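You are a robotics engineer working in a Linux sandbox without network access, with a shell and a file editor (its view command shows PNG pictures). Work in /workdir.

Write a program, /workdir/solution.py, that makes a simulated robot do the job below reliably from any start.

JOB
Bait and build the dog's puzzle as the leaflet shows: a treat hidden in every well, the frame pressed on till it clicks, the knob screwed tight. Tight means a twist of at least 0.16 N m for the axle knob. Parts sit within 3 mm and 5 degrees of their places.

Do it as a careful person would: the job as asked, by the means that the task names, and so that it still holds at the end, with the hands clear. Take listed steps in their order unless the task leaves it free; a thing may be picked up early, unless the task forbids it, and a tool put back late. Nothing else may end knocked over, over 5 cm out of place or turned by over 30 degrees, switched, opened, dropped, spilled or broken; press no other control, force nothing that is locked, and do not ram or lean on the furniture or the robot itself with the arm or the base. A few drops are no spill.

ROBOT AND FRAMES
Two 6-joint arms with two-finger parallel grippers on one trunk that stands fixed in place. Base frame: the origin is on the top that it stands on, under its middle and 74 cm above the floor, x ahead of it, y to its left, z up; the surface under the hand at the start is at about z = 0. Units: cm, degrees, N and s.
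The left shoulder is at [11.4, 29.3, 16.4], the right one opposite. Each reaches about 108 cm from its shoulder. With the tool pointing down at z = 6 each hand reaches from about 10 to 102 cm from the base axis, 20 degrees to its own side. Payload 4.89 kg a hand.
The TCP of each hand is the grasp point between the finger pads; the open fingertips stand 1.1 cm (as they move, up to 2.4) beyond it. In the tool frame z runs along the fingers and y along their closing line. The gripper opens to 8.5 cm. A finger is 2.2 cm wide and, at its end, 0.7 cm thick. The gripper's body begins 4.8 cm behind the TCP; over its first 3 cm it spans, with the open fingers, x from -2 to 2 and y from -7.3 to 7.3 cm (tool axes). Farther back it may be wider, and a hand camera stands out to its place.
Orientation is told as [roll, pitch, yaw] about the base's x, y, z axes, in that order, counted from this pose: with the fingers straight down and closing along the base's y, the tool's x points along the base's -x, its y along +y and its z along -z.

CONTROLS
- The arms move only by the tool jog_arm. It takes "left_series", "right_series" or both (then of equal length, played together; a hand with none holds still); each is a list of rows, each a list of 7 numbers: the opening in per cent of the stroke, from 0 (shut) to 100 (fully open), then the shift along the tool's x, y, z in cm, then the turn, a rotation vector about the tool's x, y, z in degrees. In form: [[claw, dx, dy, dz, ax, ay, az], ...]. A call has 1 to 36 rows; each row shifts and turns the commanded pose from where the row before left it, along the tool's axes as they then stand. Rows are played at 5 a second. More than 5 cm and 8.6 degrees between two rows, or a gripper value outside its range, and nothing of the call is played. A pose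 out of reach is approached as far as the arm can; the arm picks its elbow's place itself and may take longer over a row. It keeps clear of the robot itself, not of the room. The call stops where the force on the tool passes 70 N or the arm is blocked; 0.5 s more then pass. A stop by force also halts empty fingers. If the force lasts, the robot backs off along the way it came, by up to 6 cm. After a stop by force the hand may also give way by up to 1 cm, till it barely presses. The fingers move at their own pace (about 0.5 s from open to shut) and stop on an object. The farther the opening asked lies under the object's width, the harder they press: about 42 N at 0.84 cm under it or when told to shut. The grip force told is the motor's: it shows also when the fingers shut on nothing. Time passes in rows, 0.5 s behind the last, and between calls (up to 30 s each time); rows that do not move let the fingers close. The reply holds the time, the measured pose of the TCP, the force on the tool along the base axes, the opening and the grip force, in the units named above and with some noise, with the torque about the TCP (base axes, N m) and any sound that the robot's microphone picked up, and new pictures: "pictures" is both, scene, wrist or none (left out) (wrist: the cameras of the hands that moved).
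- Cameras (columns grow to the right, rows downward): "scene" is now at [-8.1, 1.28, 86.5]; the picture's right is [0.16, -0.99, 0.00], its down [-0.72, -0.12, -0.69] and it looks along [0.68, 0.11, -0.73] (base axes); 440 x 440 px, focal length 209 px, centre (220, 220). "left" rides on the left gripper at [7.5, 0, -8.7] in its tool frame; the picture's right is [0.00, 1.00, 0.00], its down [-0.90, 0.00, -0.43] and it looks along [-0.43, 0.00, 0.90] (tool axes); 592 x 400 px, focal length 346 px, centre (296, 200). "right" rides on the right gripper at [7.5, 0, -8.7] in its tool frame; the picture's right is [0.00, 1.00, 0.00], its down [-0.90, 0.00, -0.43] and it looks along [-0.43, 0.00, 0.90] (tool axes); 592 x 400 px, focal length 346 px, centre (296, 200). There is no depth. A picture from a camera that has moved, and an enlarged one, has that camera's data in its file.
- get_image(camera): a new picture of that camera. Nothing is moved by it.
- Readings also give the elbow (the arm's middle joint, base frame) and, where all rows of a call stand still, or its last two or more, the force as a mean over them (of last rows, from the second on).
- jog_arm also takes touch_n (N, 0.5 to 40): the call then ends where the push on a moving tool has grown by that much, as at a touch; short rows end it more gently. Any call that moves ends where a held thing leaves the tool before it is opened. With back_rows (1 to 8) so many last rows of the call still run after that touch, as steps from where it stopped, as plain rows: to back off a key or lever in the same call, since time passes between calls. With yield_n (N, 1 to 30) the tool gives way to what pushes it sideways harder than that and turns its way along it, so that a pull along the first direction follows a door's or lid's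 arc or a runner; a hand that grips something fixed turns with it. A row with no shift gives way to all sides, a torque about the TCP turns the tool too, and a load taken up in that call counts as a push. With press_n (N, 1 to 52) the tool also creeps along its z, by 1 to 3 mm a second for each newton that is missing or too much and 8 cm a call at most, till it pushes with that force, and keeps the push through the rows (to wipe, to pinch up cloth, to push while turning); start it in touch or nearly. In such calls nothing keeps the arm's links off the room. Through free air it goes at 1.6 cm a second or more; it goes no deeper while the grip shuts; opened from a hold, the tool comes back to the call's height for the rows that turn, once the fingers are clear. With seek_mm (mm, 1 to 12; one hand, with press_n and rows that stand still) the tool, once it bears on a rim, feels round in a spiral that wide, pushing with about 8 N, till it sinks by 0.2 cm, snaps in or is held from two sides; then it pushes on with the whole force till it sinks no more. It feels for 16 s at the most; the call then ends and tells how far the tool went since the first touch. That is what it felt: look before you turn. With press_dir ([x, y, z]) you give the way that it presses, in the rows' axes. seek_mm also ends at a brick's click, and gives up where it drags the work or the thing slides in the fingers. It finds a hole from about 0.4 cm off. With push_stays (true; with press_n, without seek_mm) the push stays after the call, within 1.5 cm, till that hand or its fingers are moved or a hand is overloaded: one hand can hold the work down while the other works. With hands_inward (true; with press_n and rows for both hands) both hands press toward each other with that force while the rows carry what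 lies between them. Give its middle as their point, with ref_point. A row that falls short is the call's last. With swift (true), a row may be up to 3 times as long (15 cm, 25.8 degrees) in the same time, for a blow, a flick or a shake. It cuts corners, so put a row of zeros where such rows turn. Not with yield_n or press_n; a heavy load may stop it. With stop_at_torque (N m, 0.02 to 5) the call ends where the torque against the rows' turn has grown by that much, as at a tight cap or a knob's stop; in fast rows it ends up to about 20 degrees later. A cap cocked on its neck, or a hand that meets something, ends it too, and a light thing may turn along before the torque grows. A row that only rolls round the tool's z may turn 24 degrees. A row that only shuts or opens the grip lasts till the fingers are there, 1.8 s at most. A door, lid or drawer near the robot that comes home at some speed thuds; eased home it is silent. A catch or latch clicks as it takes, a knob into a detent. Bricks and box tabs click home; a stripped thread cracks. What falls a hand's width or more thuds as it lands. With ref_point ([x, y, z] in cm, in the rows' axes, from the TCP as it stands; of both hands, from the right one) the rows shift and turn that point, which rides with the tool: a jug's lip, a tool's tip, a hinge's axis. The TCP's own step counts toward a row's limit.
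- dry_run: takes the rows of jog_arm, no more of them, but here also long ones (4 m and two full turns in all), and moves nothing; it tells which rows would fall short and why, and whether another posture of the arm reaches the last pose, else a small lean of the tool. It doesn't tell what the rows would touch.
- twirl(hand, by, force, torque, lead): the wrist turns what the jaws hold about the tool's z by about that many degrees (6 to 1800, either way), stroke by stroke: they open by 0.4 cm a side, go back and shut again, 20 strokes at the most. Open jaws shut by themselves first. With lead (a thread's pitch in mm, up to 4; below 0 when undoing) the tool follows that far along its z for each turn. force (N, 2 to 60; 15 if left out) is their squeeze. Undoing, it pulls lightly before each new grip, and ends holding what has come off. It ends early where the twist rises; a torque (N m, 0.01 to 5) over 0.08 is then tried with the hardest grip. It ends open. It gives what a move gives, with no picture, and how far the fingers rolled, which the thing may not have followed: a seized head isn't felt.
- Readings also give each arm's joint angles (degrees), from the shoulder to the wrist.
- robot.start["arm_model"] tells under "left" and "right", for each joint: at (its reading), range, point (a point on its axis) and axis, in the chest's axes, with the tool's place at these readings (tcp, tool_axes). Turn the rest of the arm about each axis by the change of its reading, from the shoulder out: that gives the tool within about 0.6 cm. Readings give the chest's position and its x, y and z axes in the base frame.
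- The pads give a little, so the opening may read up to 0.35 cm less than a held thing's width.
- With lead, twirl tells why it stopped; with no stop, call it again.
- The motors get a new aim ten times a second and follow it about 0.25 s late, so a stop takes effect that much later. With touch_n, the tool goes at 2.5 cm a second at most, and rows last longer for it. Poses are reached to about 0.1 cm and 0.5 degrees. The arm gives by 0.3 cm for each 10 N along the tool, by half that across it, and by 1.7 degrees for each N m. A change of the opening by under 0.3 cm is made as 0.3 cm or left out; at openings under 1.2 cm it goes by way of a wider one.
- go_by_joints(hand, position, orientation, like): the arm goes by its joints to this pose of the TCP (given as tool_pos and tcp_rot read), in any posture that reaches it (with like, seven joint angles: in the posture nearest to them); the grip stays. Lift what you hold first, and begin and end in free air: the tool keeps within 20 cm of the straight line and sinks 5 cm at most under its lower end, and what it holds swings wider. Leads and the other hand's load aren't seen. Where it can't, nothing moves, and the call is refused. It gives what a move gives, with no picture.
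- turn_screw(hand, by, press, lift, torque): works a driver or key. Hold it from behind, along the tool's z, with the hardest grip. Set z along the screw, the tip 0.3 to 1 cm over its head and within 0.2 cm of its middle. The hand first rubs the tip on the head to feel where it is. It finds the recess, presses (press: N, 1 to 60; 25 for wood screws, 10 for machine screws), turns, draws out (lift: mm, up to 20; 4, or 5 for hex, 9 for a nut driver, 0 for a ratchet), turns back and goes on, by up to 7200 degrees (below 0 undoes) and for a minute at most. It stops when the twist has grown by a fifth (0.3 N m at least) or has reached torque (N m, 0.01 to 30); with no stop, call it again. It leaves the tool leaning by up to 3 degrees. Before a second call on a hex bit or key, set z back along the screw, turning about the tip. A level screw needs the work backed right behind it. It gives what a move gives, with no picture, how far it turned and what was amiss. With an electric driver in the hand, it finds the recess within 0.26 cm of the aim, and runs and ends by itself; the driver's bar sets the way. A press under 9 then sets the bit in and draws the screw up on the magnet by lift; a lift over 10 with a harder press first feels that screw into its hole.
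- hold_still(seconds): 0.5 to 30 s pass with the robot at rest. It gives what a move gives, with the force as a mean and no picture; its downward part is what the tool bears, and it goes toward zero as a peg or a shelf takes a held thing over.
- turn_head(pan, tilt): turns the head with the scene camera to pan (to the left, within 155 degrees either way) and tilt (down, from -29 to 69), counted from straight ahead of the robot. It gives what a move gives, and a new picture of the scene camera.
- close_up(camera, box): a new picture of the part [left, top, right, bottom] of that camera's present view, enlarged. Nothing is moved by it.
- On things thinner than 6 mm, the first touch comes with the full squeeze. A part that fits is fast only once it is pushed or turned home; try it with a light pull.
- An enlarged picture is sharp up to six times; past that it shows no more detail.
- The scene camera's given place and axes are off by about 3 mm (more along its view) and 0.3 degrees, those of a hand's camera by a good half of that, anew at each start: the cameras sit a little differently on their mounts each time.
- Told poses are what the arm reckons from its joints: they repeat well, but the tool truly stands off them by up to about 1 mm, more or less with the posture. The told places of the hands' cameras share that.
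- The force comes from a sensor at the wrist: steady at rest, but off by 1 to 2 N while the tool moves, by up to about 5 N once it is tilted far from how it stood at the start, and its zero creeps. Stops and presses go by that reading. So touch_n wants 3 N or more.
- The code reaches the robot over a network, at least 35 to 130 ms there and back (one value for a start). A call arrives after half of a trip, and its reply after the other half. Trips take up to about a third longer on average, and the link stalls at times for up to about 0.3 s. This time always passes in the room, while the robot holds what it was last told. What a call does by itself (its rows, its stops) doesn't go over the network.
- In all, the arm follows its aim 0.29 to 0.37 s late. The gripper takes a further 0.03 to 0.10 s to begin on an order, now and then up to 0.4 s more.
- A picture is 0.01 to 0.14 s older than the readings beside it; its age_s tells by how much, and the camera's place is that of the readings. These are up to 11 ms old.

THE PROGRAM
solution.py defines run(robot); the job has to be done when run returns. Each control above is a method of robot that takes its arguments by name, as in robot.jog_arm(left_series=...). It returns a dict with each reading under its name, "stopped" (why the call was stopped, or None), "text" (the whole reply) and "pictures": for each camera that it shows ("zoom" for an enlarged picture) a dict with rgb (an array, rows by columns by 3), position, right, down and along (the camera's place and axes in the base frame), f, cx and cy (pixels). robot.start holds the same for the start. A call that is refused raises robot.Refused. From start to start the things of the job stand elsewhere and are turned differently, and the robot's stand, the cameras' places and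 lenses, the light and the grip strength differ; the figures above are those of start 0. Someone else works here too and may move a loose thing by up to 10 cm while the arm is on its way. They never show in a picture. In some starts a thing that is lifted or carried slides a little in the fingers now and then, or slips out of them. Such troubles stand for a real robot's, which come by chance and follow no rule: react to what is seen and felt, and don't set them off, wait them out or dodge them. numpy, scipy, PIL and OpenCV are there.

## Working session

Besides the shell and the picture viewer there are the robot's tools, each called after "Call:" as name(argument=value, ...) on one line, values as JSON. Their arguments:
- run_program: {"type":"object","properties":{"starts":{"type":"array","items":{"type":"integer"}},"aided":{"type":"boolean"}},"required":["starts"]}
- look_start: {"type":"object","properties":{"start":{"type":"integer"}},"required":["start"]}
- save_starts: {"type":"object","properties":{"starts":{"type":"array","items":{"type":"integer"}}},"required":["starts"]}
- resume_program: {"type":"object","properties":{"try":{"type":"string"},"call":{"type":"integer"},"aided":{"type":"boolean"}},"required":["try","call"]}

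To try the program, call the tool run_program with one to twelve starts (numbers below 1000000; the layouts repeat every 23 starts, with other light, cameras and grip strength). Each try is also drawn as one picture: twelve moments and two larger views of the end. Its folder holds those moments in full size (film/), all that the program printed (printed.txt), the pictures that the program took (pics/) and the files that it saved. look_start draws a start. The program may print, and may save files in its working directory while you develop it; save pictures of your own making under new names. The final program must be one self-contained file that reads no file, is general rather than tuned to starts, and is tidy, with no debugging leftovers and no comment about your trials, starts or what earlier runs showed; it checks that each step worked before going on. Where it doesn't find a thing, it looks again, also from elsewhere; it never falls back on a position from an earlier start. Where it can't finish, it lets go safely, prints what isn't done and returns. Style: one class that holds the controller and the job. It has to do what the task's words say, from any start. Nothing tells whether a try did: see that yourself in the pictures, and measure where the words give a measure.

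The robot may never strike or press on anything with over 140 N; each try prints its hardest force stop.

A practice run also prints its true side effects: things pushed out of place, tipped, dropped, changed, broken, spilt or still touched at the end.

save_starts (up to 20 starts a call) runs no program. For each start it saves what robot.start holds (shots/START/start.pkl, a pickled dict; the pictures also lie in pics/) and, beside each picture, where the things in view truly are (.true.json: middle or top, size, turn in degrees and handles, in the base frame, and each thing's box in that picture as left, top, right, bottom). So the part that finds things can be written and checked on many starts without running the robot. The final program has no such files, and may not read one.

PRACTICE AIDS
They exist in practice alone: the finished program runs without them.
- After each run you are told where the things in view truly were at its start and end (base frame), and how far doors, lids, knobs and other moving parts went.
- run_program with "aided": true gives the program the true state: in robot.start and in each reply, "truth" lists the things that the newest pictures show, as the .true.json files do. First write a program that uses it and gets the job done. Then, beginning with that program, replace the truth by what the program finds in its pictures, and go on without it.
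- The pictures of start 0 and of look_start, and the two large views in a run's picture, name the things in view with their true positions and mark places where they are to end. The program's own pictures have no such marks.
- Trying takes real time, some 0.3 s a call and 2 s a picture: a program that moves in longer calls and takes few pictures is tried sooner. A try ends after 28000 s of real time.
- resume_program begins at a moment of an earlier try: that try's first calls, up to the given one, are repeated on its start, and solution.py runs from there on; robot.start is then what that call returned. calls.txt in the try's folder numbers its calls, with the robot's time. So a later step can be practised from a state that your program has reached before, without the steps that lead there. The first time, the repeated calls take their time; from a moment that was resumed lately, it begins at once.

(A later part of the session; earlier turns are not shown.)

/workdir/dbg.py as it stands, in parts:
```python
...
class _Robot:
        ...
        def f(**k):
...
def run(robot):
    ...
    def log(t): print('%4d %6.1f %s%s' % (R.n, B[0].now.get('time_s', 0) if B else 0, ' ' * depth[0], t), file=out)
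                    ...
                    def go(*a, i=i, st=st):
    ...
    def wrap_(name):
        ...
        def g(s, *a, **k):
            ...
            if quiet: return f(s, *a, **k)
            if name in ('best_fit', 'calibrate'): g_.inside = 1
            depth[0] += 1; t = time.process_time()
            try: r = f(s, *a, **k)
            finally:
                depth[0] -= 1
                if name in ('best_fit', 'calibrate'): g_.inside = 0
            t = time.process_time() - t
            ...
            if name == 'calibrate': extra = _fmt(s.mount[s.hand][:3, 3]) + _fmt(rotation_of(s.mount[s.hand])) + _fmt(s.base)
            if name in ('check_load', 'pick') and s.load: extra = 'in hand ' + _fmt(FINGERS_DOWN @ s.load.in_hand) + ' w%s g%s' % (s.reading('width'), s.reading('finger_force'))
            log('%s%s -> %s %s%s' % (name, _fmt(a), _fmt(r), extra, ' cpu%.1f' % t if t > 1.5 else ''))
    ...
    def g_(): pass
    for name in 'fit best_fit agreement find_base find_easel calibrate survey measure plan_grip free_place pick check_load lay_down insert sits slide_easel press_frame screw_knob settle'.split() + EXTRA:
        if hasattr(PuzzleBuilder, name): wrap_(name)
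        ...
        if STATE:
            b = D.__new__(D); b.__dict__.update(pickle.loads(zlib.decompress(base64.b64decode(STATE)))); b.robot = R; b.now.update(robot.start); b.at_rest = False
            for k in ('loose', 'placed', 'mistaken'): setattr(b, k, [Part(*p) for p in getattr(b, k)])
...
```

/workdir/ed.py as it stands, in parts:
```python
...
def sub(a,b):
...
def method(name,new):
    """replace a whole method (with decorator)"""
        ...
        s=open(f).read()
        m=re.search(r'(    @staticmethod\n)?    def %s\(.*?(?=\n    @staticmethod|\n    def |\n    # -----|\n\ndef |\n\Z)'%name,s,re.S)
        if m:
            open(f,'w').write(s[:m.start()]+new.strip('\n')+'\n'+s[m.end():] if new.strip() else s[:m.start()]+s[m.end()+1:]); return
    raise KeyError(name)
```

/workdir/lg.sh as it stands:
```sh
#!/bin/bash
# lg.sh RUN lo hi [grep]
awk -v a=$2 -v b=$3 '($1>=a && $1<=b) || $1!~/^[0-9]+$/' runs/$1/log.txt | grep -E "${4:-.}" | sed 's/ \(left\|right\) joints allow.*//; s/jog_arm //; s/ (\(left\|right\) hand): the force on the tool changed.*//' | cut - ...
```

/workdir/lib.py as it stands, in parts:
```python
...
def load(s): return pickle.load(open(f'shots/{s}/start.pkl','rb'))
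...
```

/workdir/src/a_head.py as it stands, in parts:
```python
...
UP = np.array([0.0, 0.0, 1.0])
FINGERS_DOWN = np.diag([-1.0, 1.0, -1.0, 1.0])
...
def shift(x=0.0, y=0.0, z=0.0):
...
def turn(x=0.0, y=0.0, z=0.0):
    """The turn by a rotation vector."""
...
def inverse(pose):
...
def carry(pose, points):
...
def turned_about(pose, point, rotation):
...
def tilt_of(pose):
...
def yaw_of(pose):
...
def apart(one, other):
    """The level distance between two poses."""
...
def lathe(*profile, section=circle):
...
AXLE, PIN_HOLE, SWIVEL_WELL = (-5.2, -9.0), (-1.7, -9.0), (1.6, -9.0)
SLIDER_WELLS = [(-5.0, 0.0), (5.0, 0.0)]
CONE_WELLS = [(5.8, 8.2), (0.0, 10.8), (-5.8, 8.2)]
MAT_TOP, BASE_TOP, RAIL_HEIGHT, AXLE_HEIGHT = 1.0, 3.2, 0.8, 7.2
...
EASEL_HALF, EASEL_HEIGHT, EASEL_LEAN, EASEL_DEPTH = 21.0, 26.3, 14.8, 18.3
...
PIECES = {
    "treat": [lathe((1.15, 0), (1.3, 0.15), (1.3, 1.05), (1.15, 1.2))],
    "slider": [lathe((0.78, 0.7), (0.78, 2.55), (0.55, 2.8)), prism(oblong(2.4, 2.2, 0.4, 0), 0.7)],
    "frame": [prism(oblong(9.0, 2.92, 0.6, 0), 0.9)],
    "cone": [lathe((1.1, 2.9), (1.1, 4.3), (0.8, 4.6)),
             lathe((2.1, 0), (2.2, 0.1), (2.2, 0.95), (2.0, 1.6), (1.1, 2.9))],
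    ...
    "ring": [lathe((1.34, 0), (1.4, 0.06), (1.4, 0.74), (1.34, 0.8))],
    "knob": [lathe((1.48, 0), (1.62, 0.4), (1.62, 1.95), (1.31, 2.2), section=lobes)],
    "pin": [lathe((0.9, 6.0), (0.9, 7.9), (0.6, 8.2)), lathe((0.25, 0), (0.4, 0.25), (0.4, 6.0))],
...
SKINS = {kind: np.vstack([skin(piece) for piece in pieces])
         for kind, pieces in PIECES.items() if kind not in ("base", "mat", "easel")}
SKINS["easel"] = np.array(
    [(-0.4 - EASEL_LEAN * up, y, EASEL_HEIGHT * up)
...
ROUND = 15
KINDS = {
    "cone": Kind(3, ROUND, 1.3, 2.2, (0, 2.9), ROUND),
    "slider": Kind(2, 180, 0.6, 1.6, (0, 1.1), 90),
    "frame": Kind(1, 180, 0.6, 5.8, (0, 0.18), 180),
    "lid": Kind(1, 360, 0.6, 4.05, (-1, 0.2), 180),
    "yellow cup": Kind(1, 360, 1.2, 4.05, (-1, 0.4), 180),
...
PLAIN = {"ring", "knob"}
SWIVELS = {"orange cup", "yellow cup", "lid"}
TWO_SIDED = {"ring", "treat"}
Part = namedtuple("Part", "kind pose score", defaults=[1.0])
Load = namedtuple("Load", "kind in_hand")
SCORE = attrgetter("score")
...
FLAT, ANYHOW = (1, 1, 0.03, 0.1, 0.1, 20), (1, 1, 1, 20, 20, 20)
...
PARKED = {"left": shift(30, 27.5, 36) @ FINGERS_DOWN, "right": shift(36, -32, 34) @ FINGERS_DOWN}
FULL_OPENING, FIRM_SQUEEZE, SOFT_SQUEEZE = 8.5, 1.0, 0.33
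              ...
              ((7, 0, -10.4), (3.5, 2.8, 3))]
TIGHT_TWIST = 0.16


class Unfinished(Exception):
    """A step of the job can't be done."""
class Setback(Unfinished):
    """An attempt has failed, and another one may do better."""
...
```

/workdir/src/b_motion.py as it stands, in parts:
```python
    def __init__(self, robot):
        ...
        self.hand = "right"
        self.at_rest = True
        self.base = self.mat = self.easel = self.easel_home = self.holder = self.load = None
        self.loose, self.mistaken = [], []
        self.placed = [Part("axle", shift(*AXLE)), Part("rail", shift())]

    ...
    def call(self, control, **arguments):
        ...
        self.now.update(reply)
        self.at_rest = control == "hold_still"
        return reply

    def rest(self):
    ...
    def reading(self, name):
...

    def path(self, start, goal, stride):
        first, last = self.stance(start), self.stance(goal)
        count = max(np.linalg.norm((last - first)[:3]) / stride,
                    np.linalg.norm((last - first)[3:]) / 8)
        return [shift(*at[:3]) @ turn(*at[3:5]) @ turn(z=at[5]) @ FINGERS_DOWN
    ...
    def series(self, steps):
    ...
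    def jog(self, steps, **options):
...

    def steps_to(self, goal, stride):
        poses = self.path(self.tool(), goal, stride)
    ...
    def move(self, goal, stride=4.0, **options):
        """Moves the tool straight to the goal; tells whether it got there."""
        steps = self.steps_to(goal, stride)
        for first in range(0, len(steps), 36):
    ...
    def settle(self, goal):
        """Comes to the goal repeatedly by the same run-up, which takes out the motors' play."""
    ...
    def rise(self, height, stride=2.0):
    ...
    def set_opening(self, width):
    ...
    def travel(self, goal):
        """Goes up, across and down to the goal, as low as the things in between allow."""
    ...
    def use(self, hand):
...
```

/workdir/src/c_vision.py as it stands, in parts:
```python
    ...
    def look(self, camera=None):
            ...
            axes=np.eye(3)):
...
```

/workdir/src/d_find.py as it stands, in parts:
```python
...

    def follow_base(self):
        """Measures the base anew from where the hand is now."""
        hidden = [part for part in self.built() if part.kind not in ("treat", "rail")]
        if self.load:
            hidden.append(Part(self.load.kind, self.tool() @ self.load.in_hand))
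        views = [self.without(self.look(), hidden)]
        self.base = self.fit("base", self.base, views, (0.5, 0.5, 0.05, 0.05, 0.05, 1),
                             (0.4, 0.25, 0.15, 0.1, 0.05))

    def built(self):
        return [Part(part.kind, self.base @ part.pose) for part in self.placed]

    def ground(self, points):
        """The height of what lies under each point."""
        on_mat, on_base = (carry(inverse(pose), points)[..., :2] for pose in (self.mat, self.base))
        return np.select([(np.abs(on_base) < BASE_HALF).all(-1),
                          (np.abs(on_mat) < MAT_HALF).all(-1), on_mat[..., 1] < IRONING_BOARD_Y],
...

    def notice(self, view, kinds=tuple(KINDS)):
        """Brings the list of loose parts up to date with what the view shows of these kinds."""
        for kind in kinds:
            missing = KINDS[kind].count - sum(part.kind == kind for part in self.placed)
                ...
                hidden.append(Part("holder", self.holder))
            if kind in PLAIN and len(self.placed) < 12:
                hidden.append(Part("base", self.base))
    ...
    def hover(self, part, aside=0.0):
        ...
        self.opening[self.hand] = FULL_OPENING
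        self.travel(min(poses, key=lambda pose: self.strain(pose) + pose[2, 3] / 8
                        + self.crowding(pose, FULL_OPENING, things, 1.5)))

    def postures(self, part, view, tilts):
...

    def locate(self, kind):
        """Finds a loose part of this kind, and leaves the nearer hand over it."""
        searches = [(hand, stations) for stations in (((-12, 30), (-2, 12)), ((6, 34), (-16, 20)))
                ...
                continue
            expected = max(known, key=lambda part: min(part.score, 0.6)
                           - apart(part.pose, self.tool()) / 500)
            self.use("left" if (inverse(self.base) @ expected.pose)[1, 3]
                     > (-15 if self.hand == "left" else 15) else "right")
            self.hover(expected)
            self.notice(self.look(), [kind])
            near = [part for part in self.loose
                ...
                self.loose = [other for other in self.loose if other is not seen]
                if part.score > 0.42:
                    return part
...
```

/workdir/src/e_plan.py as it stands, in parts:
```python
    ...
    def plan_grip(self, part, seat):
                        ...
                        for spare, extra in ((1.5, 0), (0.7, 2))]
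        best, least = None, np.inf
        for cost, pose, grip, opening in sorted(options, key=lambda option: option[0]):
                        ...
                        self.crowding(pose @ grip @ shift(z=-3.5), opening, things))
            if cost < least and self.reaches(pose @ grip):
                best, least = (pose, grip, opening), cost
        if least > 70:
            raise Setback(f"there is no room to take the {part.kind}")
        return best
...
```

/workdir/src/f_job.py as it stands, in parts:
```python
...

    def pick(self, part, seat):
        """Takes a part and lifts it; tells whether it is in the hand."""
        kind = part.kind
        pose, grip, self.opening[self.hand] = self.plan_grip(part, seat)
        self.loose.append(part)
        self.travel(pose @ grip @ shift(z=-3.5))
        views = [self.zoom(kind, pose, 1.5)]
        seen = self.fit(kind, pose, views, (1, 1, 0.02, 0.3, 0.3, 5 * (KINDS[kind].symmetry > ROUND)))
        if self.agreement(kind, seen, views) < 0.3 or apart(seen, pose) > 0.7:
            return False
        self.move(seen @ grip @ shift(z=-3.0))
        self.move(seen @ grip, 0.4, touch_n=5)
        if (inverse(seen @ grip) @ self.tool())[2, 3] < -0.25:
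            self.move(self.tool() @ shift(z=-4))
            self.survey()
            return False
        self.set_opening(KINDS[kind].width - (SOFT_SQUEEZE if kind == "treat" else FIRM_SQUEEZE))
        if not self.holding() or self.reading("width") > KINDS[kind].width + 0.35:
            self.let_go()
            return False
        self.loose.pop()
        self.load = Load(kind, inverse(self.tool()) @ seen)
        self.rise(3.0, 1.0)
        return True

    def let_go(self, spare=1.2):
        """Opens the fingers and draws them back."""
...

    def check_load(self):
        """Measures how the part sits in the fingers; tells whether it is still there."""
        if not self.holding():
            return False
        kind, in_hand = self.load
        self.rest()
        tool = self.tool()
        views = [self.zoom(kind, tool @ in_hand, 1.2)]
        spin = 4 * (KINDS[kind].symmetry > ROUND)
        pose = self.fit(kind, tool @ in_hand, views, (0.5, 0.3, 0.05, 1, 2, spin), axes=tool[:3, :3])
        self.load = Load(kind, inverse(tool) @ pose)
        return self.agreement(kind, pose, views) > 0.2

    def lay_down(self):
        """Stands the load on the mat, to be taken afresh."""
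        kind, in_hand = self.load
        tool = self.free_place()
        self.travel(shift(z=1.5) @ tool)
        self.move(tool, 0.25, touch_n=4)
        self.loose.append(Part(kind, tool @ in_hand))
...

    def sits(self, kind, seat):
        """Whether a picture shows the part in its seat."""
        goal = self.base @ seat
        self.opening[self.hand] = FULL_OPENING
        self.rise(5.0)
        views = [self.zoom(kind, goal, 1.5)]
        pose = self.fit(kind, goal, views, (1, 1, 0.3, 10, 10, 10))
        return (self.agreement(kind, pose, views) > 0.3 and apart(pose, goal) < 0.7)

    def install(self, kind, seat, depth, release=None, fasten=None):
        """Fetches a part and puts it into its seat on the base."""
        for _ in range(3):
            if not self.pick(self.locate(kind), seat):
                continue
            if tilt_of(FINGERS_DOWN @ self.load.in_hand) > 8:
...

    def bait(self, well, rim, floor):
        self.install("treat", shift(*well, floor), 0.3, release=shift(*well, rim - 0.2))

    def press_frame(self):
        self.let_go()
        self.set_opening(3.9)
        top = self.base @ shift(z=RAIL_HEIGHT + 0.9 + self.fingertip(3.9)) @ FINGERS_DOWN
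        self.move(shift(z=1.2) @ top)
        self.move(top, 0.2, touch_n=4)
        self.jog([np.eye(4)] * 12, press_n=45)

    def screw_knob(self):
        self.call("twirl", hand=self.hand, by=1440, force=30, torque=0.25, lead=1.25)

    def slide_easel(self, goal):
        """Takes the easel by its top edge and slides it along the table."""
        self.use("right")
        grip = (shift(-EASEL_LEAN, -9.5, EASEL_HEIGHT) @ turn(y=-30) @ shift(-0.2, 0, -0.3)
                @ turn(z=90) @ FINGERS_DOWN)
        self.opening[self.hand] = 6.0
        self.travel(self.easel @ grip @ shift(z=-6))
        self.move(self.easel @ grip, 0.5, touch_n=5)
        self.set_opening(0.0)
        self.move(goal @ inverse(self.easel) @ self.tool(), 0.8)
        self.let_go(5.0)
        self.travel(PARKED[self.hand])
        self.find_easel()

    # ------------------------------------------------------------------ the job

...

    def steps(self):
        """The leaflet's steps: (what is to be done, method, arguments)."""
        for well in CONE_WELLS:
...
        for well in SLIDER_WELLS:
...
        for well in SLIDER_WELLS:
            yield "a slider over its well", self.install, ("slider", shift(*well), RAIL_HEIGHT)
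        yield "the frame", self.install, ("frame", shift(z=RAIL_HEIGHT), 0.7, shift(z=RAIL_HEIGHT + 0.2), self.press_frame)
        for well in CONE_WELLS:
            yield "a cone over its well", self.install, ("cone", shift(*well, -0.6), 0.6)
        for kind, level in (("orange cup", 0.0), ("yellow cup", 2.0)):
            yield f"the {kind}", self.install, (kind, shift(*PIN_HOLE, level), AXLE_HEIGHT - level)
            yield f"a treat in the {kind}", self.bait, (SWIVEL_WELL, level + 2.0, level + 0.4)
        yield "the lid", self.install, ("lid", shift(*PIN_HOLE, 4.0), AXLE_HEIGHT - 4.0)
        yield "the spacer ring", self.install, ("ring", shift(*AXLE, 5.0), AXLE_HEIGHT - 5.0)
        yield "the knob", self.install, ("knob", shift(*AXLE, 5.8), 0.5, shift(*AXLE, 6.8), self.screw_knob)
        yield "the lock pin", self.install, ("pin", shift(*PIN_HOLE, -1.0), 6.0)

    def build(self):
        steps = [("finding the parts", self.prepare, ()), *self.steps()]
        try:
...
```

View /workdir/pics/z1.png

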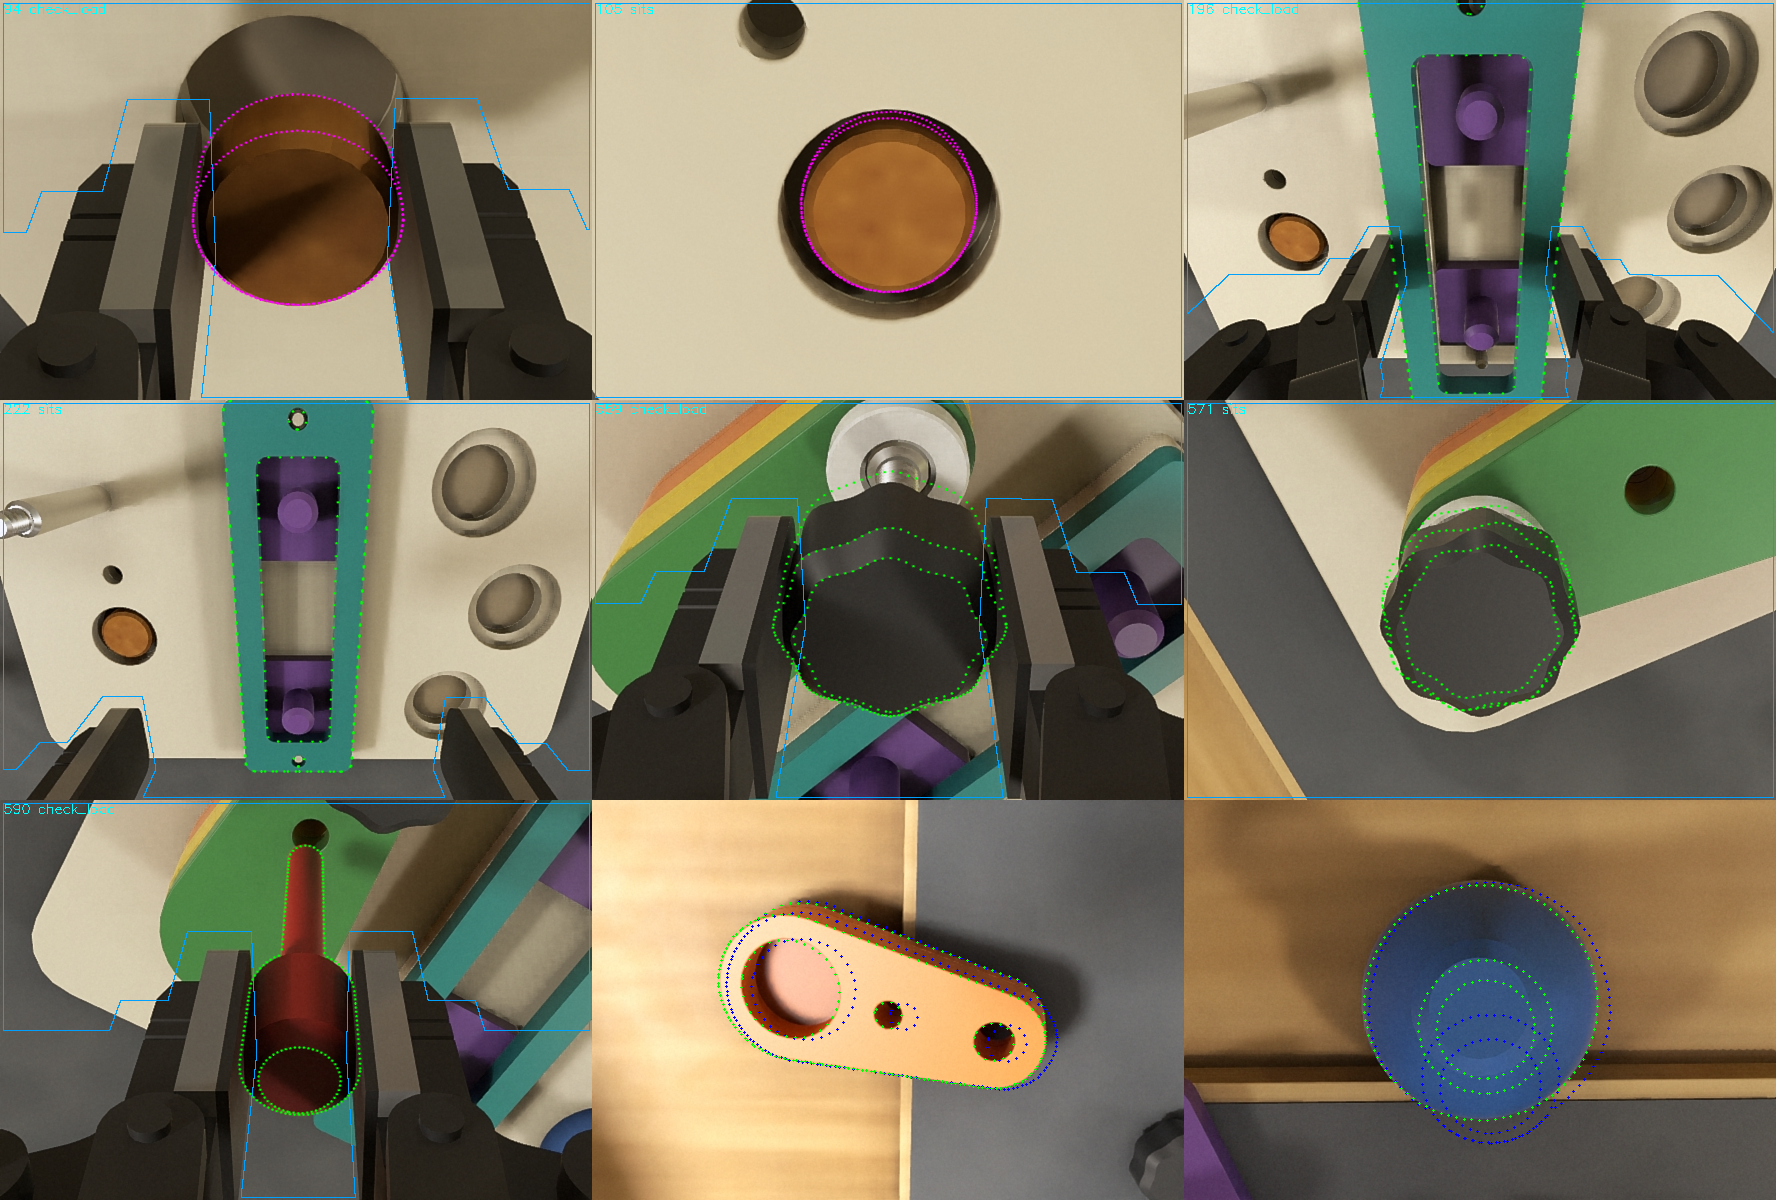

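```bash
cd /workdir && python3 - <<'EOF'
from ed import *
sub('lathe((1.48, 0), (1.62, 0.4),','lathe((1.1, 0), (1.62, 0.6),')
method('best_fit','''
    def best_fit(self, kind, guesses, views, slack, axes=np.eye(3)):
        """The best of the fits from several guesses and from poses scattered around the best."""
        def rated(guess, reaches):
            pose = self.fit(kind, guess, views, slack, reaches, axes)
            lowest = carry(pose, np.vstack(PIECES[kind]))[:, 2].min()
            return Part(kind, pose, self.agreement(kind, pose, views) + min(lowest + 0.3, 0))

        fine = (0.3, 0.2, 0.2, 0.12, 0.12, 0.08, 0.05)
        rough = sorted((rated(guess, (1.2, 0.8, 0.5, 0.3, 0.2)) for guess in guesses), key=SCORE)
        best = max((rated(part.pose, fine) for part in rough[-5:]), key=SCORE)
        scatter = np.where(np.greater(slack, [0.5] * 3 + [5] * 3), np.minimum(slack, ANYHOW), 0)
        for step in np.random.default_rng(0).normal(0, 0.4, (8 * (scatter > 0).sum(), 6)) * scatter:
            guess = turned_about(best.pose, self.middle(kind, best.pose), axes @ step[3:])
            other = rated(shift(*axes @ step[:3]) @ guess, (0.8, 0.5) + fine)
            if other.score > best.score + 0.02:
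                best = other
        return best
''')
method('reaches','''
    def reaches(self, *goals):
        """Whether the arm can take up these poses, one after the other."""
        poses = [self.tool()]
        for goal in goals:
            poses += self.path(poses[-1], goal, 40, 40)[1:]
        return "fall short" not in self.robot.dry_run(**self.series(self.strides(poses)))["text"]
''')
method('steps_to','''
    @staticmethod
    def strides(poses):
        return [inverse(one) @ other for one, other in zip(poses, poses[1:])]
''')
sub('steps = self.steps_to(goal, stride)','steps = self.strides(self.path(self.tool(), goal, stride))')
sub('def path(self, start, goal, stride):','def path(self, start, goal, stride, bend=8):')
sub('np.linalg.norm((last - first)[3:]) / 8)','np.linalg.norm((last - first)[3:]) / bend)')
sub('if cost < least and self.reaches(pose @ grip):','if cost < least and self.reaches(pose @ grip @ shift(z=-4.5), pose @ grip):')
sub('best, least = None, np.inf','best, least = None, 70')
sub('        if least > 70:\n','        if not best:\n')
sub('''        self.travel(min(poses, key=lambda pose: self.strain(pose) + pose[2, 3] / 8
                        + self.crowding(pose, FULL_OPENING, things, 1.5)))
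''','''        poses.sort(key=lambda pose: self.strain(pose) + pose[2, 3] / 8
                   + self.crowding(pose, FULL_OPENING, things, 1.5))
        self.travel(next(filter(self.reaches, poses), poses[0]))
''')
method('check_load','''
    def check_load(self):
        """Measures how the part sits in the fingers, in which it may have slid."""
        kind, in_hand = self.load
        self.rest()
        tool = self.tool()
        views = [self.zoom(kind, tool @ in_hand, 1.5)]
        spin = 6 * (KINDS[kind].symmetry > ROUND)
        pitch = 2 if kind in STUBBY else 10
        pose = self.fit(kind, tool @ in_hand, views, (0.5, 0.3, 0.05, 0.3, 2, spin),
                        axes=tool[:3, :3])
        seen = Part(kind, pose, self.agreement(kind, pose, views))
        slid = self.best_fit(kind, [pose], views, (1, 0.3, 0.6, 0.1, pitch, spin), tool[:3, :3])
        if slid.score > seen.score + 0.1:
            seen = slid
        if seen.score < 0.3:
            raise Setback(f"the {kind} lies badly in the fingers")
        self.load = Load(kind, inverse(tool) @ seen.pose)
''')
sub('TWO_SIDED = {"ring", "treat"}\n','TWO_SIDED = {"ring", "treat"}\nSTUBBY = {"ring", "treat", "knob"}\n')
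method('insert','''
    def insert(self, seat, entry, stop):
        """Lowers the load over its seat, from where it enters to where it is to be let go."""
        kind, things = self.load.kind, self.obstacles()

        def tool_at(place, height):
            return self.base @ shift(z=height - place[2, 3]) @ place @ inverse(self.load.in_hand)

        def awkwardness(place):
            tool = tool_at(place, stop)
            return self.strain(tool) + self.crowding(tool, KINDS[kind].width + 1.2, things)

        seat = min((seat @ turn(z=yaw) for yaw in range(0, 360, KINDS[kind].symmetry)),
                   key=awkwardness)
        self.travel(tool_at(seat, entry + 1.5))
        for aside in (0, 0, 0.07, -0.07):
            self.check_load()
            if tilt_of(FINGERS_DOWN @ self.load.in_hand) > 7:
                break
            self.follow_base()
            self.settle(tool_at(seat, entry + 0.5) @ shift(aside))
            self.move(shift(z=stop - entry - 0.5) @ self.tool(), 0.25, touch_n=6)
            if self.tool()[2, 3] - tool_at(seat, stop)[2, 3] < 0.3:
                return
            self.rise(tool_at(seat, entry + 1.5)[2, 3] - self.tool()[2, 3], 0.6)
        raise Setback(f"the {kind} won't go into its place")
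''')
method('sits','''
    def sits(self, kind, seat):
        """Whether a picture shows the part in its seat."""
        goal = self.base @ seat
        for aside in (0, 7):
            self.hover(Part(kind, goal), aside)
            above = [part for part in self.built() if part.kind in ("axle", "knob") and kind != "knob"]
            views = [self.without(self.zoom(kind, goal, 1.5), above)]
            seen = self.best_fit(kind, [goal], views, FLAT)
            askew = abs(yaw_of(inverse(goal) @ seen.pose)) * (KINDS[kind].symmetry >= 180)
            if seen.score > 0.45 and apart(seen.pose, goal) < (0.5 if kind == "treat" else 0.3) and askew < 4:
                return True
        return False
''')
method('install','''
    def install(self, kind, seat, entry, stop=None, fasten=None):
        """Fetches a part and puts it into its seat; `entry` and `stop` are heights on the base."""
        for _ in range(ATTEMPTS):
            try:
                self.pick(self.locate(kind), seat)
                if tilt_of(FINGERS_DOWN @ self.load.in_hand) > 7:
                    self.lay_down()
                    continue
                self.insert(seat, entry, seat[2, 3] if stop is None else stop)
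                if fasten:
                    fasten()
                self.let_go()
            except Setback:
                if not self.load:
                    continue
                if self.holding():
                    self.lay_down()
                    continue
                self.let_go()
            self.placed.append(Part(kind, seat))
            if self.sits(kind, seat):
                return
            self.placed.pop()
        raise Unfinished(f"the {kind} won't go into its place")
''')
sub('TIGHT_TWIST = 0.16\n','TIGHTENING_TWIST = 0.24\nATTEMPTS = 4\n')
method('pick','''
    def pick(self, part, seat):
        """Takes a part and lifts it."""
        kind, shape = part.kind, KINDS[part.kind]
        try:
            pose, grip, self.opening[self.hand] = self.plan_grip(part, seat)
        finally:
            self.loose.append(part)
        self.travel(pose @ grip @ shift(z=-3.5))
        views = [self.zoom(kind, pose, 1.5)]
        seen = self.fit(kind, pose, views, (1, 1, 0.02, 0.3, 0.3, 5 * (shape.symmetry > ROUND)))
        if self.agreement(kind, seen, views) < 0.35 or apart(seen, pose) > 0.7:
            raise Setback(f"the {kind} isn't where it was")
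        self.move(seen @ grip @ shift(z=-3.0))
        self.move(seen @ grip, 0.4, touch_n=5)
        if (inverse(seen @ grip) @ self.tool())[2, 3] < -0.25:
            self.move(self.tool() @ shift(z=-4))
            raise Setback(f"something is in the way of the {kind}")
        self.set_opening(shape.width - (SOFT_SQUEEZE if kind == "treat" else FIRM_SQUEEZE))
        if not self.holding() or self.reading("width") > shape.width + 0.35:
            self.let_go()
            raise Setback(f"the fingers have missed the {kind}")
        self.loose.pop()
        self.load = Load(kind, inverse(self.tool()) @ seen)
        self.rise(3.0, 1.0)
''')
method('bait','''
    def bait(self, well, rim, floor):
        self.install("treat", shift(*well, floor), rim, rim - 0.2)
''')
method('press_frame','''
    def press_frame(self):
        """Presses on the frame's two bars with the fingertips till it clicks."""
        self.let_go()
        self.set_opening(3.9)
        yaw = 180 * round(yaw_of(inverse(self.base) @ self.tool() @ FINGERS_DOWN) / 180)
        for x, force in ((0, 35), (0, 52), (2.2, 52), (-2.2, 52)):
            top = (self.base @ shift(x, 0, RAIL_HEIGHT + 0.9 + self.fingertip(3.9))
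                   @ turn(z=yaw) @ FINGERS_DOWN)
            self.move(shift(z=1.2) @ top)
            self.move(top, 0.2, touch_n=4)
            self.jog([np.eye(4)] * 15, press_n=force)
            self.rise(2.0, 0.5)
            if "snap" in self.sounds:
                return
        raise Setback("the frame doesn't click")
''')
sub('''        self.at_rest = control == "hold_still"
''','''        self.at_rest = control == "hold_still"
        self.sounds += str(reply.get("heard", ""))
''')
sub('        self.at_rest = True\n','        self.at_rest = True\n        self.sounds = ""\n')
method('screw_knob','''
    def screw_knob(self):
        self.load = None
        for _ in range(3):
            self.call("twirl", hand=self.hand, by=1440, force=30, torque=TIGHTENING_TWIST, lead=1.25)
            self.look()

    def square_stack(self):
        """Pinches the cups and the lid into line, so that their pin holes meet."""
        self.opening[self.hand] = 7.5
        pinch = self.base @ shift(*SWIVEL_WELL, 1.2 + self.fingertip(4.8)) @ FINGERS_DOWN
        self.travel(shift(z=6) @ pinch)
        self.look()
        self.settle(shift(z=5) @ pinch)
        self.move(shift(z=-5) @ self.tool(), 0.5, touch_n=5)
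        self.set_opening(4.5)
        self.let_go(2.5)
''')
method('steps','''
    def steps(self):
        """The leaflet's steps: (what is to be done, method, arguments)."""
        for well in CONE_WELLS:
            yield "a treat in a cone's well", self.bait, (well, 0.0, -1.4)
        for well in SLIDER_WELLS:
            yield "a treat in a slider's well", self.bait, (well, RAIL_HEIGHT, -1.4)
        yield "a treat in the well by the axle", self.bait, (SWIVEL_WELL, 0.0, -1.4)
        for well in SLIDER_WELLS:
            yield "a slider over its well", self.install, ("slider", shift(*well), RAIL_HEIGHT)
        yield "the frame", self.install, ("frame", shift(z=RAIL_HEIGHT), 1.5, 1.0, self.press_frame)
        for well in CONE_WELLS:
            yield "a cone over its well", self.install, ("cone", shift(*well, -0.7), 0.0)
        for kind, level in (("orange cup", 0.0), ("yellow cup", 2.0)):
            yield f"the {kind}", self.install, (kind, shift(*PIN_HOLE, level), AXLE_HEIGHT)
            yield f"a treat in the {kind}", self.bait, (SWIVEL_WELL, level + 2.0, level + 0.6)
        yield "the lid", self.install, ("lid", shift(*PIN_HOLE, 4.0), AXLE_HEIGHT)
        yield "the spacer ring", self.install, ("ring", shift(*AXLE, 5.0), AXLE_HEIGHT)
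        yield "the knob", self.install, ("knob", shift(*AXLE, 5.8), AXLE_HEIGHT, 6.7, self.screw_knob)
        yield "lining up the cups", self.square_stack, ()
        yield "the lock pin", self.install, ("pin", shift(*PIN_HOLE, -1.0), 5.0)
''')
s=open('dbg.py').read()
s=s.replace("            try: r = f(s, *a, **k)\n","            try: r = f(s, *a, **k)\n            except Unfinished as e:\n                log('%s !! %s' % (name, e)); raise\n")
s=s.replace("b.at_rest = False","b.at_rest = False; b.sounds = ''")
open('dbg.py','w').write(s)
EOF
python3 mk.py resume=012_start2:18
```

```text
resume at call 368
```

Call:
resume_program(try="012_start2", call=368)

```text
start 2: the program ran to its end; ended at 713 s after 92 calls; force stops 0; side effects: none; picture: runs/013_start2/film.png
truly, at the start (base frame, cm): swivel cup middle [40.3, -42.1, 2.0], turned 81.0 degrees; swivel cup middle [43.8, -32.5, 2.0], turned 90.0 degrees; swivel lid middle [43.8, -24.5, 1.5], turned 90.0 degrees; spacer ring middle [55.7, -44.9, 1.4], turned -2.0 degrees; lock pin middle [55.5, -25.5, 5.1], turned 90.0 degrees; puzzle slider middle [49.5, 22.0, 2.4], turned 90.0 degrees; puzzle slider middle [42.4, 35.1, 2.4], turned 124.0 degrees; hiding cone middle [36.1, 11.5, 3.3], turned 135.0 degrees; hiding cone middle [37.5, 22.2, 3.3], turned 35.0 degrees; hiding cone middle [34.6, 37.4, 2.9], turned -94.0 degrees; round dog treat middle [57.8, 18.0, 1.6], turned 90.0 degrees; round dog treat middle [57.8, 36.0, 1.6], turned 90.0 degrees; round dog treat middle [70.3, 41.9, 1.1], turned 15.0 degrees; round dog treat middle [64.4, 30.3, 1.6], turned 90.0 degrees; axle knob middle [65.4, -44.9, 2.1], turned -126.0 degrees; slider frame middle [64.5, -32.0, 1.5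], turned 180.0 degrees
truly, at the end (base frame, cm): swivel cup middle [48.3, -11.0, 4.2], turned 90.0 degrees; swivel cup middle [48.3, -11.0, 6.2], turned 90.0 degrees; swivel lid middle [48.3, -11.0, 7.7], turned 90.0 degrees; spacer ring middle [44.6, -11.0, 8.6], turned 47.0 degrees; lock pin middle [48.0, -11.0, 6.3], turned 104.0 degrees; puzzle slider middle [44.8, -1.9, 4.6], turned 89.0 degrees; puzzle slider middle [54.8, -2.0, 4.6], turned 90.0 degrees; hiding cone middle [55.7, 6.2, 4.8], turned 120.0 degrees; hiding cone middle [37.5, 22.2, 3.3], turned 35.0 degrees; hiding cone middle [34.5, 37.4, 2.9], turned -94.0 degrees; round dog treat middle [51.3, -10.9, 2.4], turned 58.0 degrees; round dog treat middle [57.8, 36.0, 1.6], turned 90.0 degrees; round dog treat middle [70.3, 42.0, 1.1], turned 15.0 degrees; round dog treat middle [64.4, 30.3, 1.6], turned 90.0 degrees; axle knob middle [44.5, -10.9, 10.2], turned -95.0 degrees; slider frame middle [49.8, -2.0, 4.4], turned -91.0 degrees
```

```bash
cd /workdir && W=330 ./lg.sh 013_start2 10 100 | grep -v agreement; python3 -c "
import pickle
D=pickle.load(open(f'runs/013_start2/dbg.pkl','rb'))
for n,(name,k,r) in D['replies'].items():
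    if name=='twirl': print(n,{a:b for a,b in r.items() if not a.startswith(('left','right','chest','head ','text'))})
"
```

```text
  12  452.4  best_fit(knob  (V6 V12)) -> (knob <65.42 -44.92 0.93 y-14.0 t0.0> 0.67) 
  12  452.4  best_fit(knob  (V6 V12)) -> (knob <65.44 -44.91 0.90 y-13.9 t0.5> 0.68)  cpu1.8
  12  452.4 measure((knob <65.57 -45.07 1.00 y-0.0 t0.0> 0.47)) -> (knob <65.42 -44.92 0.93 y-14.0 t0.0> 0.67)  cpu2.7
  13  452.4  plan_grip(knob) -> (<65.42 -44.92 0.93 y-14.0 t0.0> <0.00 0.00 2.73 y0.0 t0.0> 4.75) 
  18  459.9  fit(knob <65.42 -44.92 0.93 y-14.0 t0.0> (V18)) -> <65.45 -44.89 0.92 y-14.0 t0.0> 
  20  460.9  * {'touch_n': 5} pos[65.38, -44.87, 3.53] rot[0.0, 0.0, -14.0] F[-0.3, 0.6, 1.0] T[-0.06, -0.02, 0.02] w4.79 g0.1 
  22  466.2 pick(knob) -> None in hand <0.06 0.00 -2.68 y-0.0 t0.0> w3.13 g36.9
  26  471.1   fit(knob <44.86 -10.97 11.79 y45.2 t0.3> (V26)) -> <44.91 -10.90 11.75 y45.3 t0.6> 
  26  471.1   best_fit(knob  (V26)) -> (knob <44.95 -10.86 11.69 y45.3 t0.9> 0.69) 
  26  471.1  check_load() -> None in hand <0.14 0.02 -2.72 y0.1 t0.3> w3.13 g36.9
  27  471.1  fit(base <50.02 -2.01 3.16 y0.1 t0.0> (V27)) -> <50.04 -2.01 3.16 y0.0 t0.0> 
  31  478.1  settle(<44.77 -11.11 13.58 y45.0 t0.3>) -> None (-0.03 0.05 -0.00)(-0.01 0.07 -0.03)
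  32  478.1  * {'touch_n': 6} pos[44.75, -11.07, 12.6] rot[0.0, 0.3, 45.0] F[1.1, 1.1, 0.5] T[-0.03, -0.07, 0.02] w3.13 g37.1 
  32  479.7 insert(<-5.20 -9.00 5.80 y0.0 t0.0> 7.20 6.70) -> None 
  33  479.7  * twirl {'hand': 'right', 'by': 1440, 'force': 30, 'torque': 0.24, 'lead': 1.25} pos[44.67, -11.02, 12.02] rot[-0.3, 0.4, -125.2] F[-0.5, 0.1, 0.5] T[0.03, -0.07, 0.0] w4.76 g0.0 fingers rolled: 1070.0 / strokes: 7
  36  550.1  * twirl {'hand': 'right', 'by': 1440, 'force': 30, 'torque': 0.24, 'lead': 1.25} pos[44.63, -10.96, 11.78] rot[0.3, 0.2, -125.0] F[0.2, 0.7, 0.6] T[-0.09, 0.04, 0.0] w4.76 g0.1 fingers rolled: 900.0 / strokes: 6
  39  615.7  * twirl {'hand': 'right', 'by': 1440, 'force': 30, 'torque': 0.24, 'lead': 1.25} pos[44.57, -10.93, 11.68] rot[-0.3, -0.2, 18.3] F[-0.2, 0.4, 0.4] T[-0.02, -0.01, 0.01] w4.76 g0.0 fingers rolled: 202.0 / strokes: 4 / stopped: the twist at the wrist rose to the torque asked for
  41  651.5 screw_knob() -> None 
  48  657.7  best_fit(knob  (V48)) -> (knob <44.59 -10.92 8.97 y17.7 t0.0> 0.74) 
  48  657.7 sits(knob <-5.20 -9.00 5.80 y0.0 t0.0>) -> True 
  48  657.7 === STEP 19 lining up the cups
  56  668.8 settle(<51.65 -11.01 11.43 y0.0 t0.0>) -> None (-0.02 -0.01 0.00)(-0.48 -0.11 0.03)
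  57  668.8 * {'touch_n': 5} pos[51.73, -11.02, 6.4] rot[0.5, -0.1, 0.0] F[0.3, 0.6, 0.4] T[-0.05, 0.06, 0.03] w7.51 g0.1 
  60  675.7 === STEP 20 the lock pin
  66  679.6  best_fit(pin  (V66)) -> (pin <55.52 -25.49 1.00 y-3.1 t0.0> 0.77) 
  66  679.6 measure((pin <55.58 -25.73 1.00 y-0.0 t0.0> 0.80)) -> (pin <55.52 -25.49 1.00 y-3.1 t0.0> 0.77) 
  67  679.6  plan_grip(pin) -> (<55.52 -25.49 1.00 y-0.0 t0.0> <0.00 0.00 8.59 y0.0 t0.0> 3.30) 
  71  683.9  fit(pin <55.52 -25.49 1.00 y-0.0 t0.0> (V71)) -> <55.54 -25.52 1.00 y-0.0 t0.1> 
  73  684.8  * {'touch_n': 5} pos[55.49, -25.56, 9.6] rot[0.0, 0.1, 0.0] F[0.1, 0.3, 1.4] T[-0.03, 0.01, 0.02] w3.32 g0.1 
  75  689.9 pick(pin) -> None in hand <0.06 0.04 -8.61 y-0.0 t0.2> w1.8 g29.8
  79  693.7   fit(pin <48.31 -10.99 9.56 y15.3 t0.3> (V79)) -> <48.32 -11.00 9.52 y15.3 t0.3> 
  79  693.7   best_fit(pin  (V79)) -> (pin <48.42 -10.97 9.28 y15.3 t1.1> 0.81) 
  79  693.7  check_load() -> None in hand <0.07 0.03 -8.65 y-0.0 t0.3> w1.8 g29.8
  80  693.7  fit(base <50.04 -2.01 3.16 y0.0 t0.0> (V80)) -> <49.82 -2.03 3.19 y-0.6 t0.0> 
  82  697.4  settle(<47.97 -11.02 17.33 y14.4 t0.3>) -> None (-0.02 -0.00 -0.06)(-0.06 -0.10 0.04)
  83  697.4  * {'touch_n': 6} pos[47.99, -10.99, 10.83] rot[-0.2, 0.0, 14.4] F[0.2, 0.3, 1.5] T[-0.01, 0.04, 0.01] w1.8 g29.4 
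  83  703.5 insert(<-1.70 -9.00 -1.00 y0.0 t0.0> 5.00 -1.00) -> None 
  90  709.4  best_fit(pin  (V90)) -> (pin <48.02 -10.96 2.18 y-3.4 t0.0> 0.73) 
  90  709.4 sits(pin <-1.70 -9.00 -1.00 y0.0 t0.0>) -> True 
  92  712.9 END
33 {'stopped': None, 'time_s': 549.0, 'fingers rolled': 1070.0, 'strokes': 7}
36 {'stopped': None, 'time_s': 614.6, 'fingers rolled': 900.0, 'strokes': 6}
39 {'stopped': 'the twist at the wrist rose to the torque asked for', 'time_s': 650.5, 'fingers rolled': 202.0, 'strokes': 4}
```

```bash
cd /workdir && ls start0/pics shots/0/pics; python3 -c "
import json,glob
s=set()
for f in glob.glob('shots/*/pics/*.true.json'):
    d=json.load(open(f))
    for t in (d if isinstance(d,list) else d.get('things',d)): s.add((t['name'],tuple(sorted(t))) if isinstance(t,dict) else t)
for x in s: print(x)
"
```

```text
shots/0/pics:
000_left.json
000_left.png
000_left.true.json
000_right.json
000_right.png
000_right.true.json
000_scene.json
000_scene.png
000_scene.true.json

start0/pics:
000_left.json
000_left.png
000_right.json
000_right.png
000_scene.json
000_scene.png
('swivel cup', ('box', 'centre', 'foot_top_z', 'name', 'size', 'tilt', 'yaw'))
('hiding cone', ('box', 'centre', 'foot_top_z', 'name', 'size', 'tilt', 'yaw'))
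('round dog treat', ('box', 'centre', 'foot_top_z', 'name', 'size', 'tilt', 'yaw'))
('puzzle slider', ('centre', 'foot_top_z', 'name', 'size', 'tilt', 'yaw'))
('swivel lid', ('centre', 'foot_top_z', 'name', 'size', 'tilt', 'yaw'))
('puzzle slider', ('box', 'centre', 'foot_top_z', 'name', 'size', 'tilt', 'yaw'))
('axle knob', ('centre', 'foot_top_z', 'name', 'size', 'tilt', 'yaw'))
('spacer ring', ('centre', 'foot_top_z', 'name', 'size', 'tilt', 'yaw'))
('lock pin', ('centre', 'foot_top_z', 'name', 'size', 'tilt', 'yaw'))
('swivel lid', ('box', 'centre', 'foot_top_z', 'name', 'size', 'tilt', 'yaw'))
('slider frame', ('centre', 'foot_top_z', 'name', 'size', 'tilt', 'yaw'))
('axle knob', ('box', 'centre', 'foot_top_z', 'name', 'size', 'tilt', 'yaw'))
('slider frame', ('box', 'centre', 'foot_top_z', 'name', 'size', 'tilt', 'yaw'))
('spacer ring', ('box', 'centre', 'foot_top_z', 'name', 'size', 'tilt', 'yaw'))
('lock pin', ('box', 'centre', 'foot_top_z', 'name', 'size', 'tilt', 'yaw'))
('swivel cup', ('centre', 'foot_top_z', 'name', 'size', 'tilt', 'yaw'))
('hiding cone', ('centre', 'foot_top_z', 'name', 'size', 'tilt', 'yaw'))
('round dog treat', ('centre', 'foot_top_z', 'name', 'size', 'tilt', 'yaw'))
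```

View /workdir/start0/pics/000_right.png

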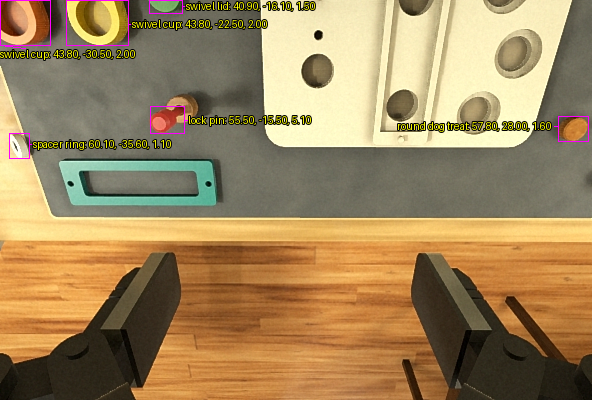

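```bash
cd /workdir && python3 - <<'EOF'
from ed import *
method('screw_knob','''
    def screw_knob(self):
        """Screws the knob down till the twist tells that it is tight, and feels that it is down."""
        self.load = None
        axis = self.base @ shift(*AXLE)
        for _ in range(14):
            stopped = self.call("twirl", hand=self.hand, by=450, force=30, lead=THREAD_LEAD,
                                torque=TIGHTENING_TWIST)["stopped"]
            grip = shift(*(axis - self.tool())[:2, 3]) @ self.tool()
            self.opening[self.hand] = KINDS["knob"].width + 1.5
            if stopped and "twist" not in stopped:
                raise Setback("the knob doesn't take the thread")
            if stopped and "torque asked for" in stopped:
                if self.feel_height(axis @ shift(z=8.0)) < 0.3:
                    return
                self.set_opening(KINDS["knob"].width + 1.5)
                self.move(grip, 0.5, touch_n=5)
                self.call("twirl", hand=self.hand, by=-200, force=45, lead=-THREAD_LEAD)
            else:
                self.move(grip)
        raise Unfinished("the knob doesn't get tight")

    def feel_height(self, top):
        """Touches a face with the shut fingers; tells how far it stands above the given one."""
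        self.rise(4.5)
        self.set_opening(0.6)
        touch = shift(*(top - self.tool())[:3, 3] + self.fingertip(0.6) * UP) @ self.tool()
        self.move(shift(z=1.3) @ touch)
        self.move(shift(z=-0.3) @ touch, 0.1, touch_n=3)
        height = self.tool()[2, 3] - touch[2, 3]
        self.rise(1.5)
        return height
''')
sub('TIGHTENING_TWIST = 0.24\n','TIGHTENING_TWIST, THREAD_LEAD = 0.24, 1.25\n')
sub('''        self.travel(shift(z=6) @ pinch)
        self.look()
''','''        self.travel(shift(z=6) @ pinch)
''')
method('follow_base','''
    def follow_base(self):
        """Measures the base anew from where the hand is now."""
        hidden = [part for part in self.built() if part.kind not in ("treat", "rail")]
        if self.load:
            hidden.append(Part(self.load.kind, self.tool() @ self.load.in_hand))
        views = [self.without(self.look(), hidden)]
        base = self.fit("base", self.base, views, (0.5, 0.5, 0.05, 0.05, 0.05, 1),
                        (0.4, 0.25, 0.15, 0.1, 0.05))
        if self.agreement("base", base, views) < 0.3:
            guesses = [self.base @ shift(*step) for step in product(range(-10, 11, 2), repeat=2)]
            _, base, agreement = self.best_fit("base", guesses, views, FLAT)
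            if agreement < 0.3:
                raise Setback("the base isn't where it was")
        self.base = base
''')
sub('''SKINS["easel"] = np.array(''','''SKINS.update({kind: SKINS[kind][(np.abs(SKINS[kind][:, :2]) > window).any(1)]
              for kind, window in (("rail", (7.5, 2.2)), ("frame", (7.0, 1.7)))})
SKINS["easel"] = np.array(''')
sub('if kind in PLAIN and len(self.placed) < 12:','if kind in PLAIN and kind != self.fallen:')
sub('        self.loose, self.mistaken = [], []\n','        self.loose, self.mistaken, self.fallen = [], [], None\n')
sub('''    def locate(self, kind):
        """Finds a loose part of this kind, and leaves the nearer hand over it."""''','''    def locate(self, kind, around=None):
        """Finds a loose part of this kind, and leaves the nearer hand over it."""''')
sub('''            expected = max(known, key=lambda part: min(part.score, 0.6)
                           - apart(part.pose, self.tool()) / 500)
''','''            expected = max(known, key=lambda part: min(part.score, 0.45)
                           - apart(part.pose, self.base if around is None else around) / 500)
''')
sub("self.notice(self.look(), [kind])","self.notice(self.look())")
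sub('''    def notice(self, view, kinds=tuple(KINDS)):
        """Brings the list of loose parts up to date with what the view shows of these kinds."""
        for kind in kinds:''','''    def notice(self, view):
        """Brings the list of loose parts up to date with what the view shows."""
        for kind in KINDS:''')
sub("if part.score > 0.42:","if part.score > 0.5:")
sub('''            self.hover(Part(kind, goal), aside)
''','''            self.hover(Part(kind, self.base @ seat), aside)
            self.follow_base()
            goal = self.base @ seat
''')
sub('''        goal = self.base @ seat
        for aside in (0, 7):''','''        for aside in (0, 7):''')
sub('''                    continue
                self.let_go()
            self.placed''','''                    continue
                self.fallen = kind
                self.let_go()
            self.placed''')
method('prepare','''
    def clear_easel_way(self, goal):
        """Moves the parts that lie where the easel is going to slide onto the mat."""
        def in_way(part):
            points = np.vstack([carry(inverse(easel) @ part.pose, SKINS[part.kind])
                                for easel in np.linspace(self.easel, goal, 9)[1:]])
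            return (np.abs(points[:, :2] + [EASEL_DEPTH / 2, 0])
                    < [EASEL_DEPTH / 2 + 0.8, EASEL_HALF + 2]).all(1).any()

        for _ in range(ATTEMPTS):
            part = next(filter(in_way, self.loose), None)
            if part is None:
                return
            try:
                self.pick(self.locate(part.kind, part.pose), shift())
                self.lay_down()
            except Setback:
                self.let_go()

    def prepare(self):
        self.find_base()
        for self.hand in ("left", "right"):
            self.move(PARKED[self.hand])
        self.find_easel()
        self.calibrate()
        self.survey()
        if self.easel[1, 3] > 2.5:
            goal = shift(y=-self.easel[1, 3]) @ self.easel
            self.clear_easel_way(goal)
            self.easel_home = self.easel
            self.slide_easel(goal)
        self.use("left")
        self.calibrate()
        self.survey()
''')
s=open('dbg.py').read().replace("screw_knob settle'","screw_knob settle feel_height clear_easel_way locate'"); open('dbg.py','w').write(s)
EOF
cat > sm.sh <<'EOF'
#!/bin/bash
# sm.sh RUNNO : troubles
for d in runs/$1_*; do r=${d#runs/}; echo "--- $r $(tail -1 $d/log.txt)"; W=${W:-150} ./lg.sh $r 0 9999 "!!|False|lay_down|stopped|out of reach|heard|feel_h|Error" | grep -v -E "'touch_n': (4|3)|heard: snap" | sed 's/ rot\[[^]]*\]//; s/ T\[[^]]*\]//; s/twirl {[^}]*}/twirl/'; done
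EOF
chmod +x sm.sh; python3 mk.py
```

```text
(no output)
```

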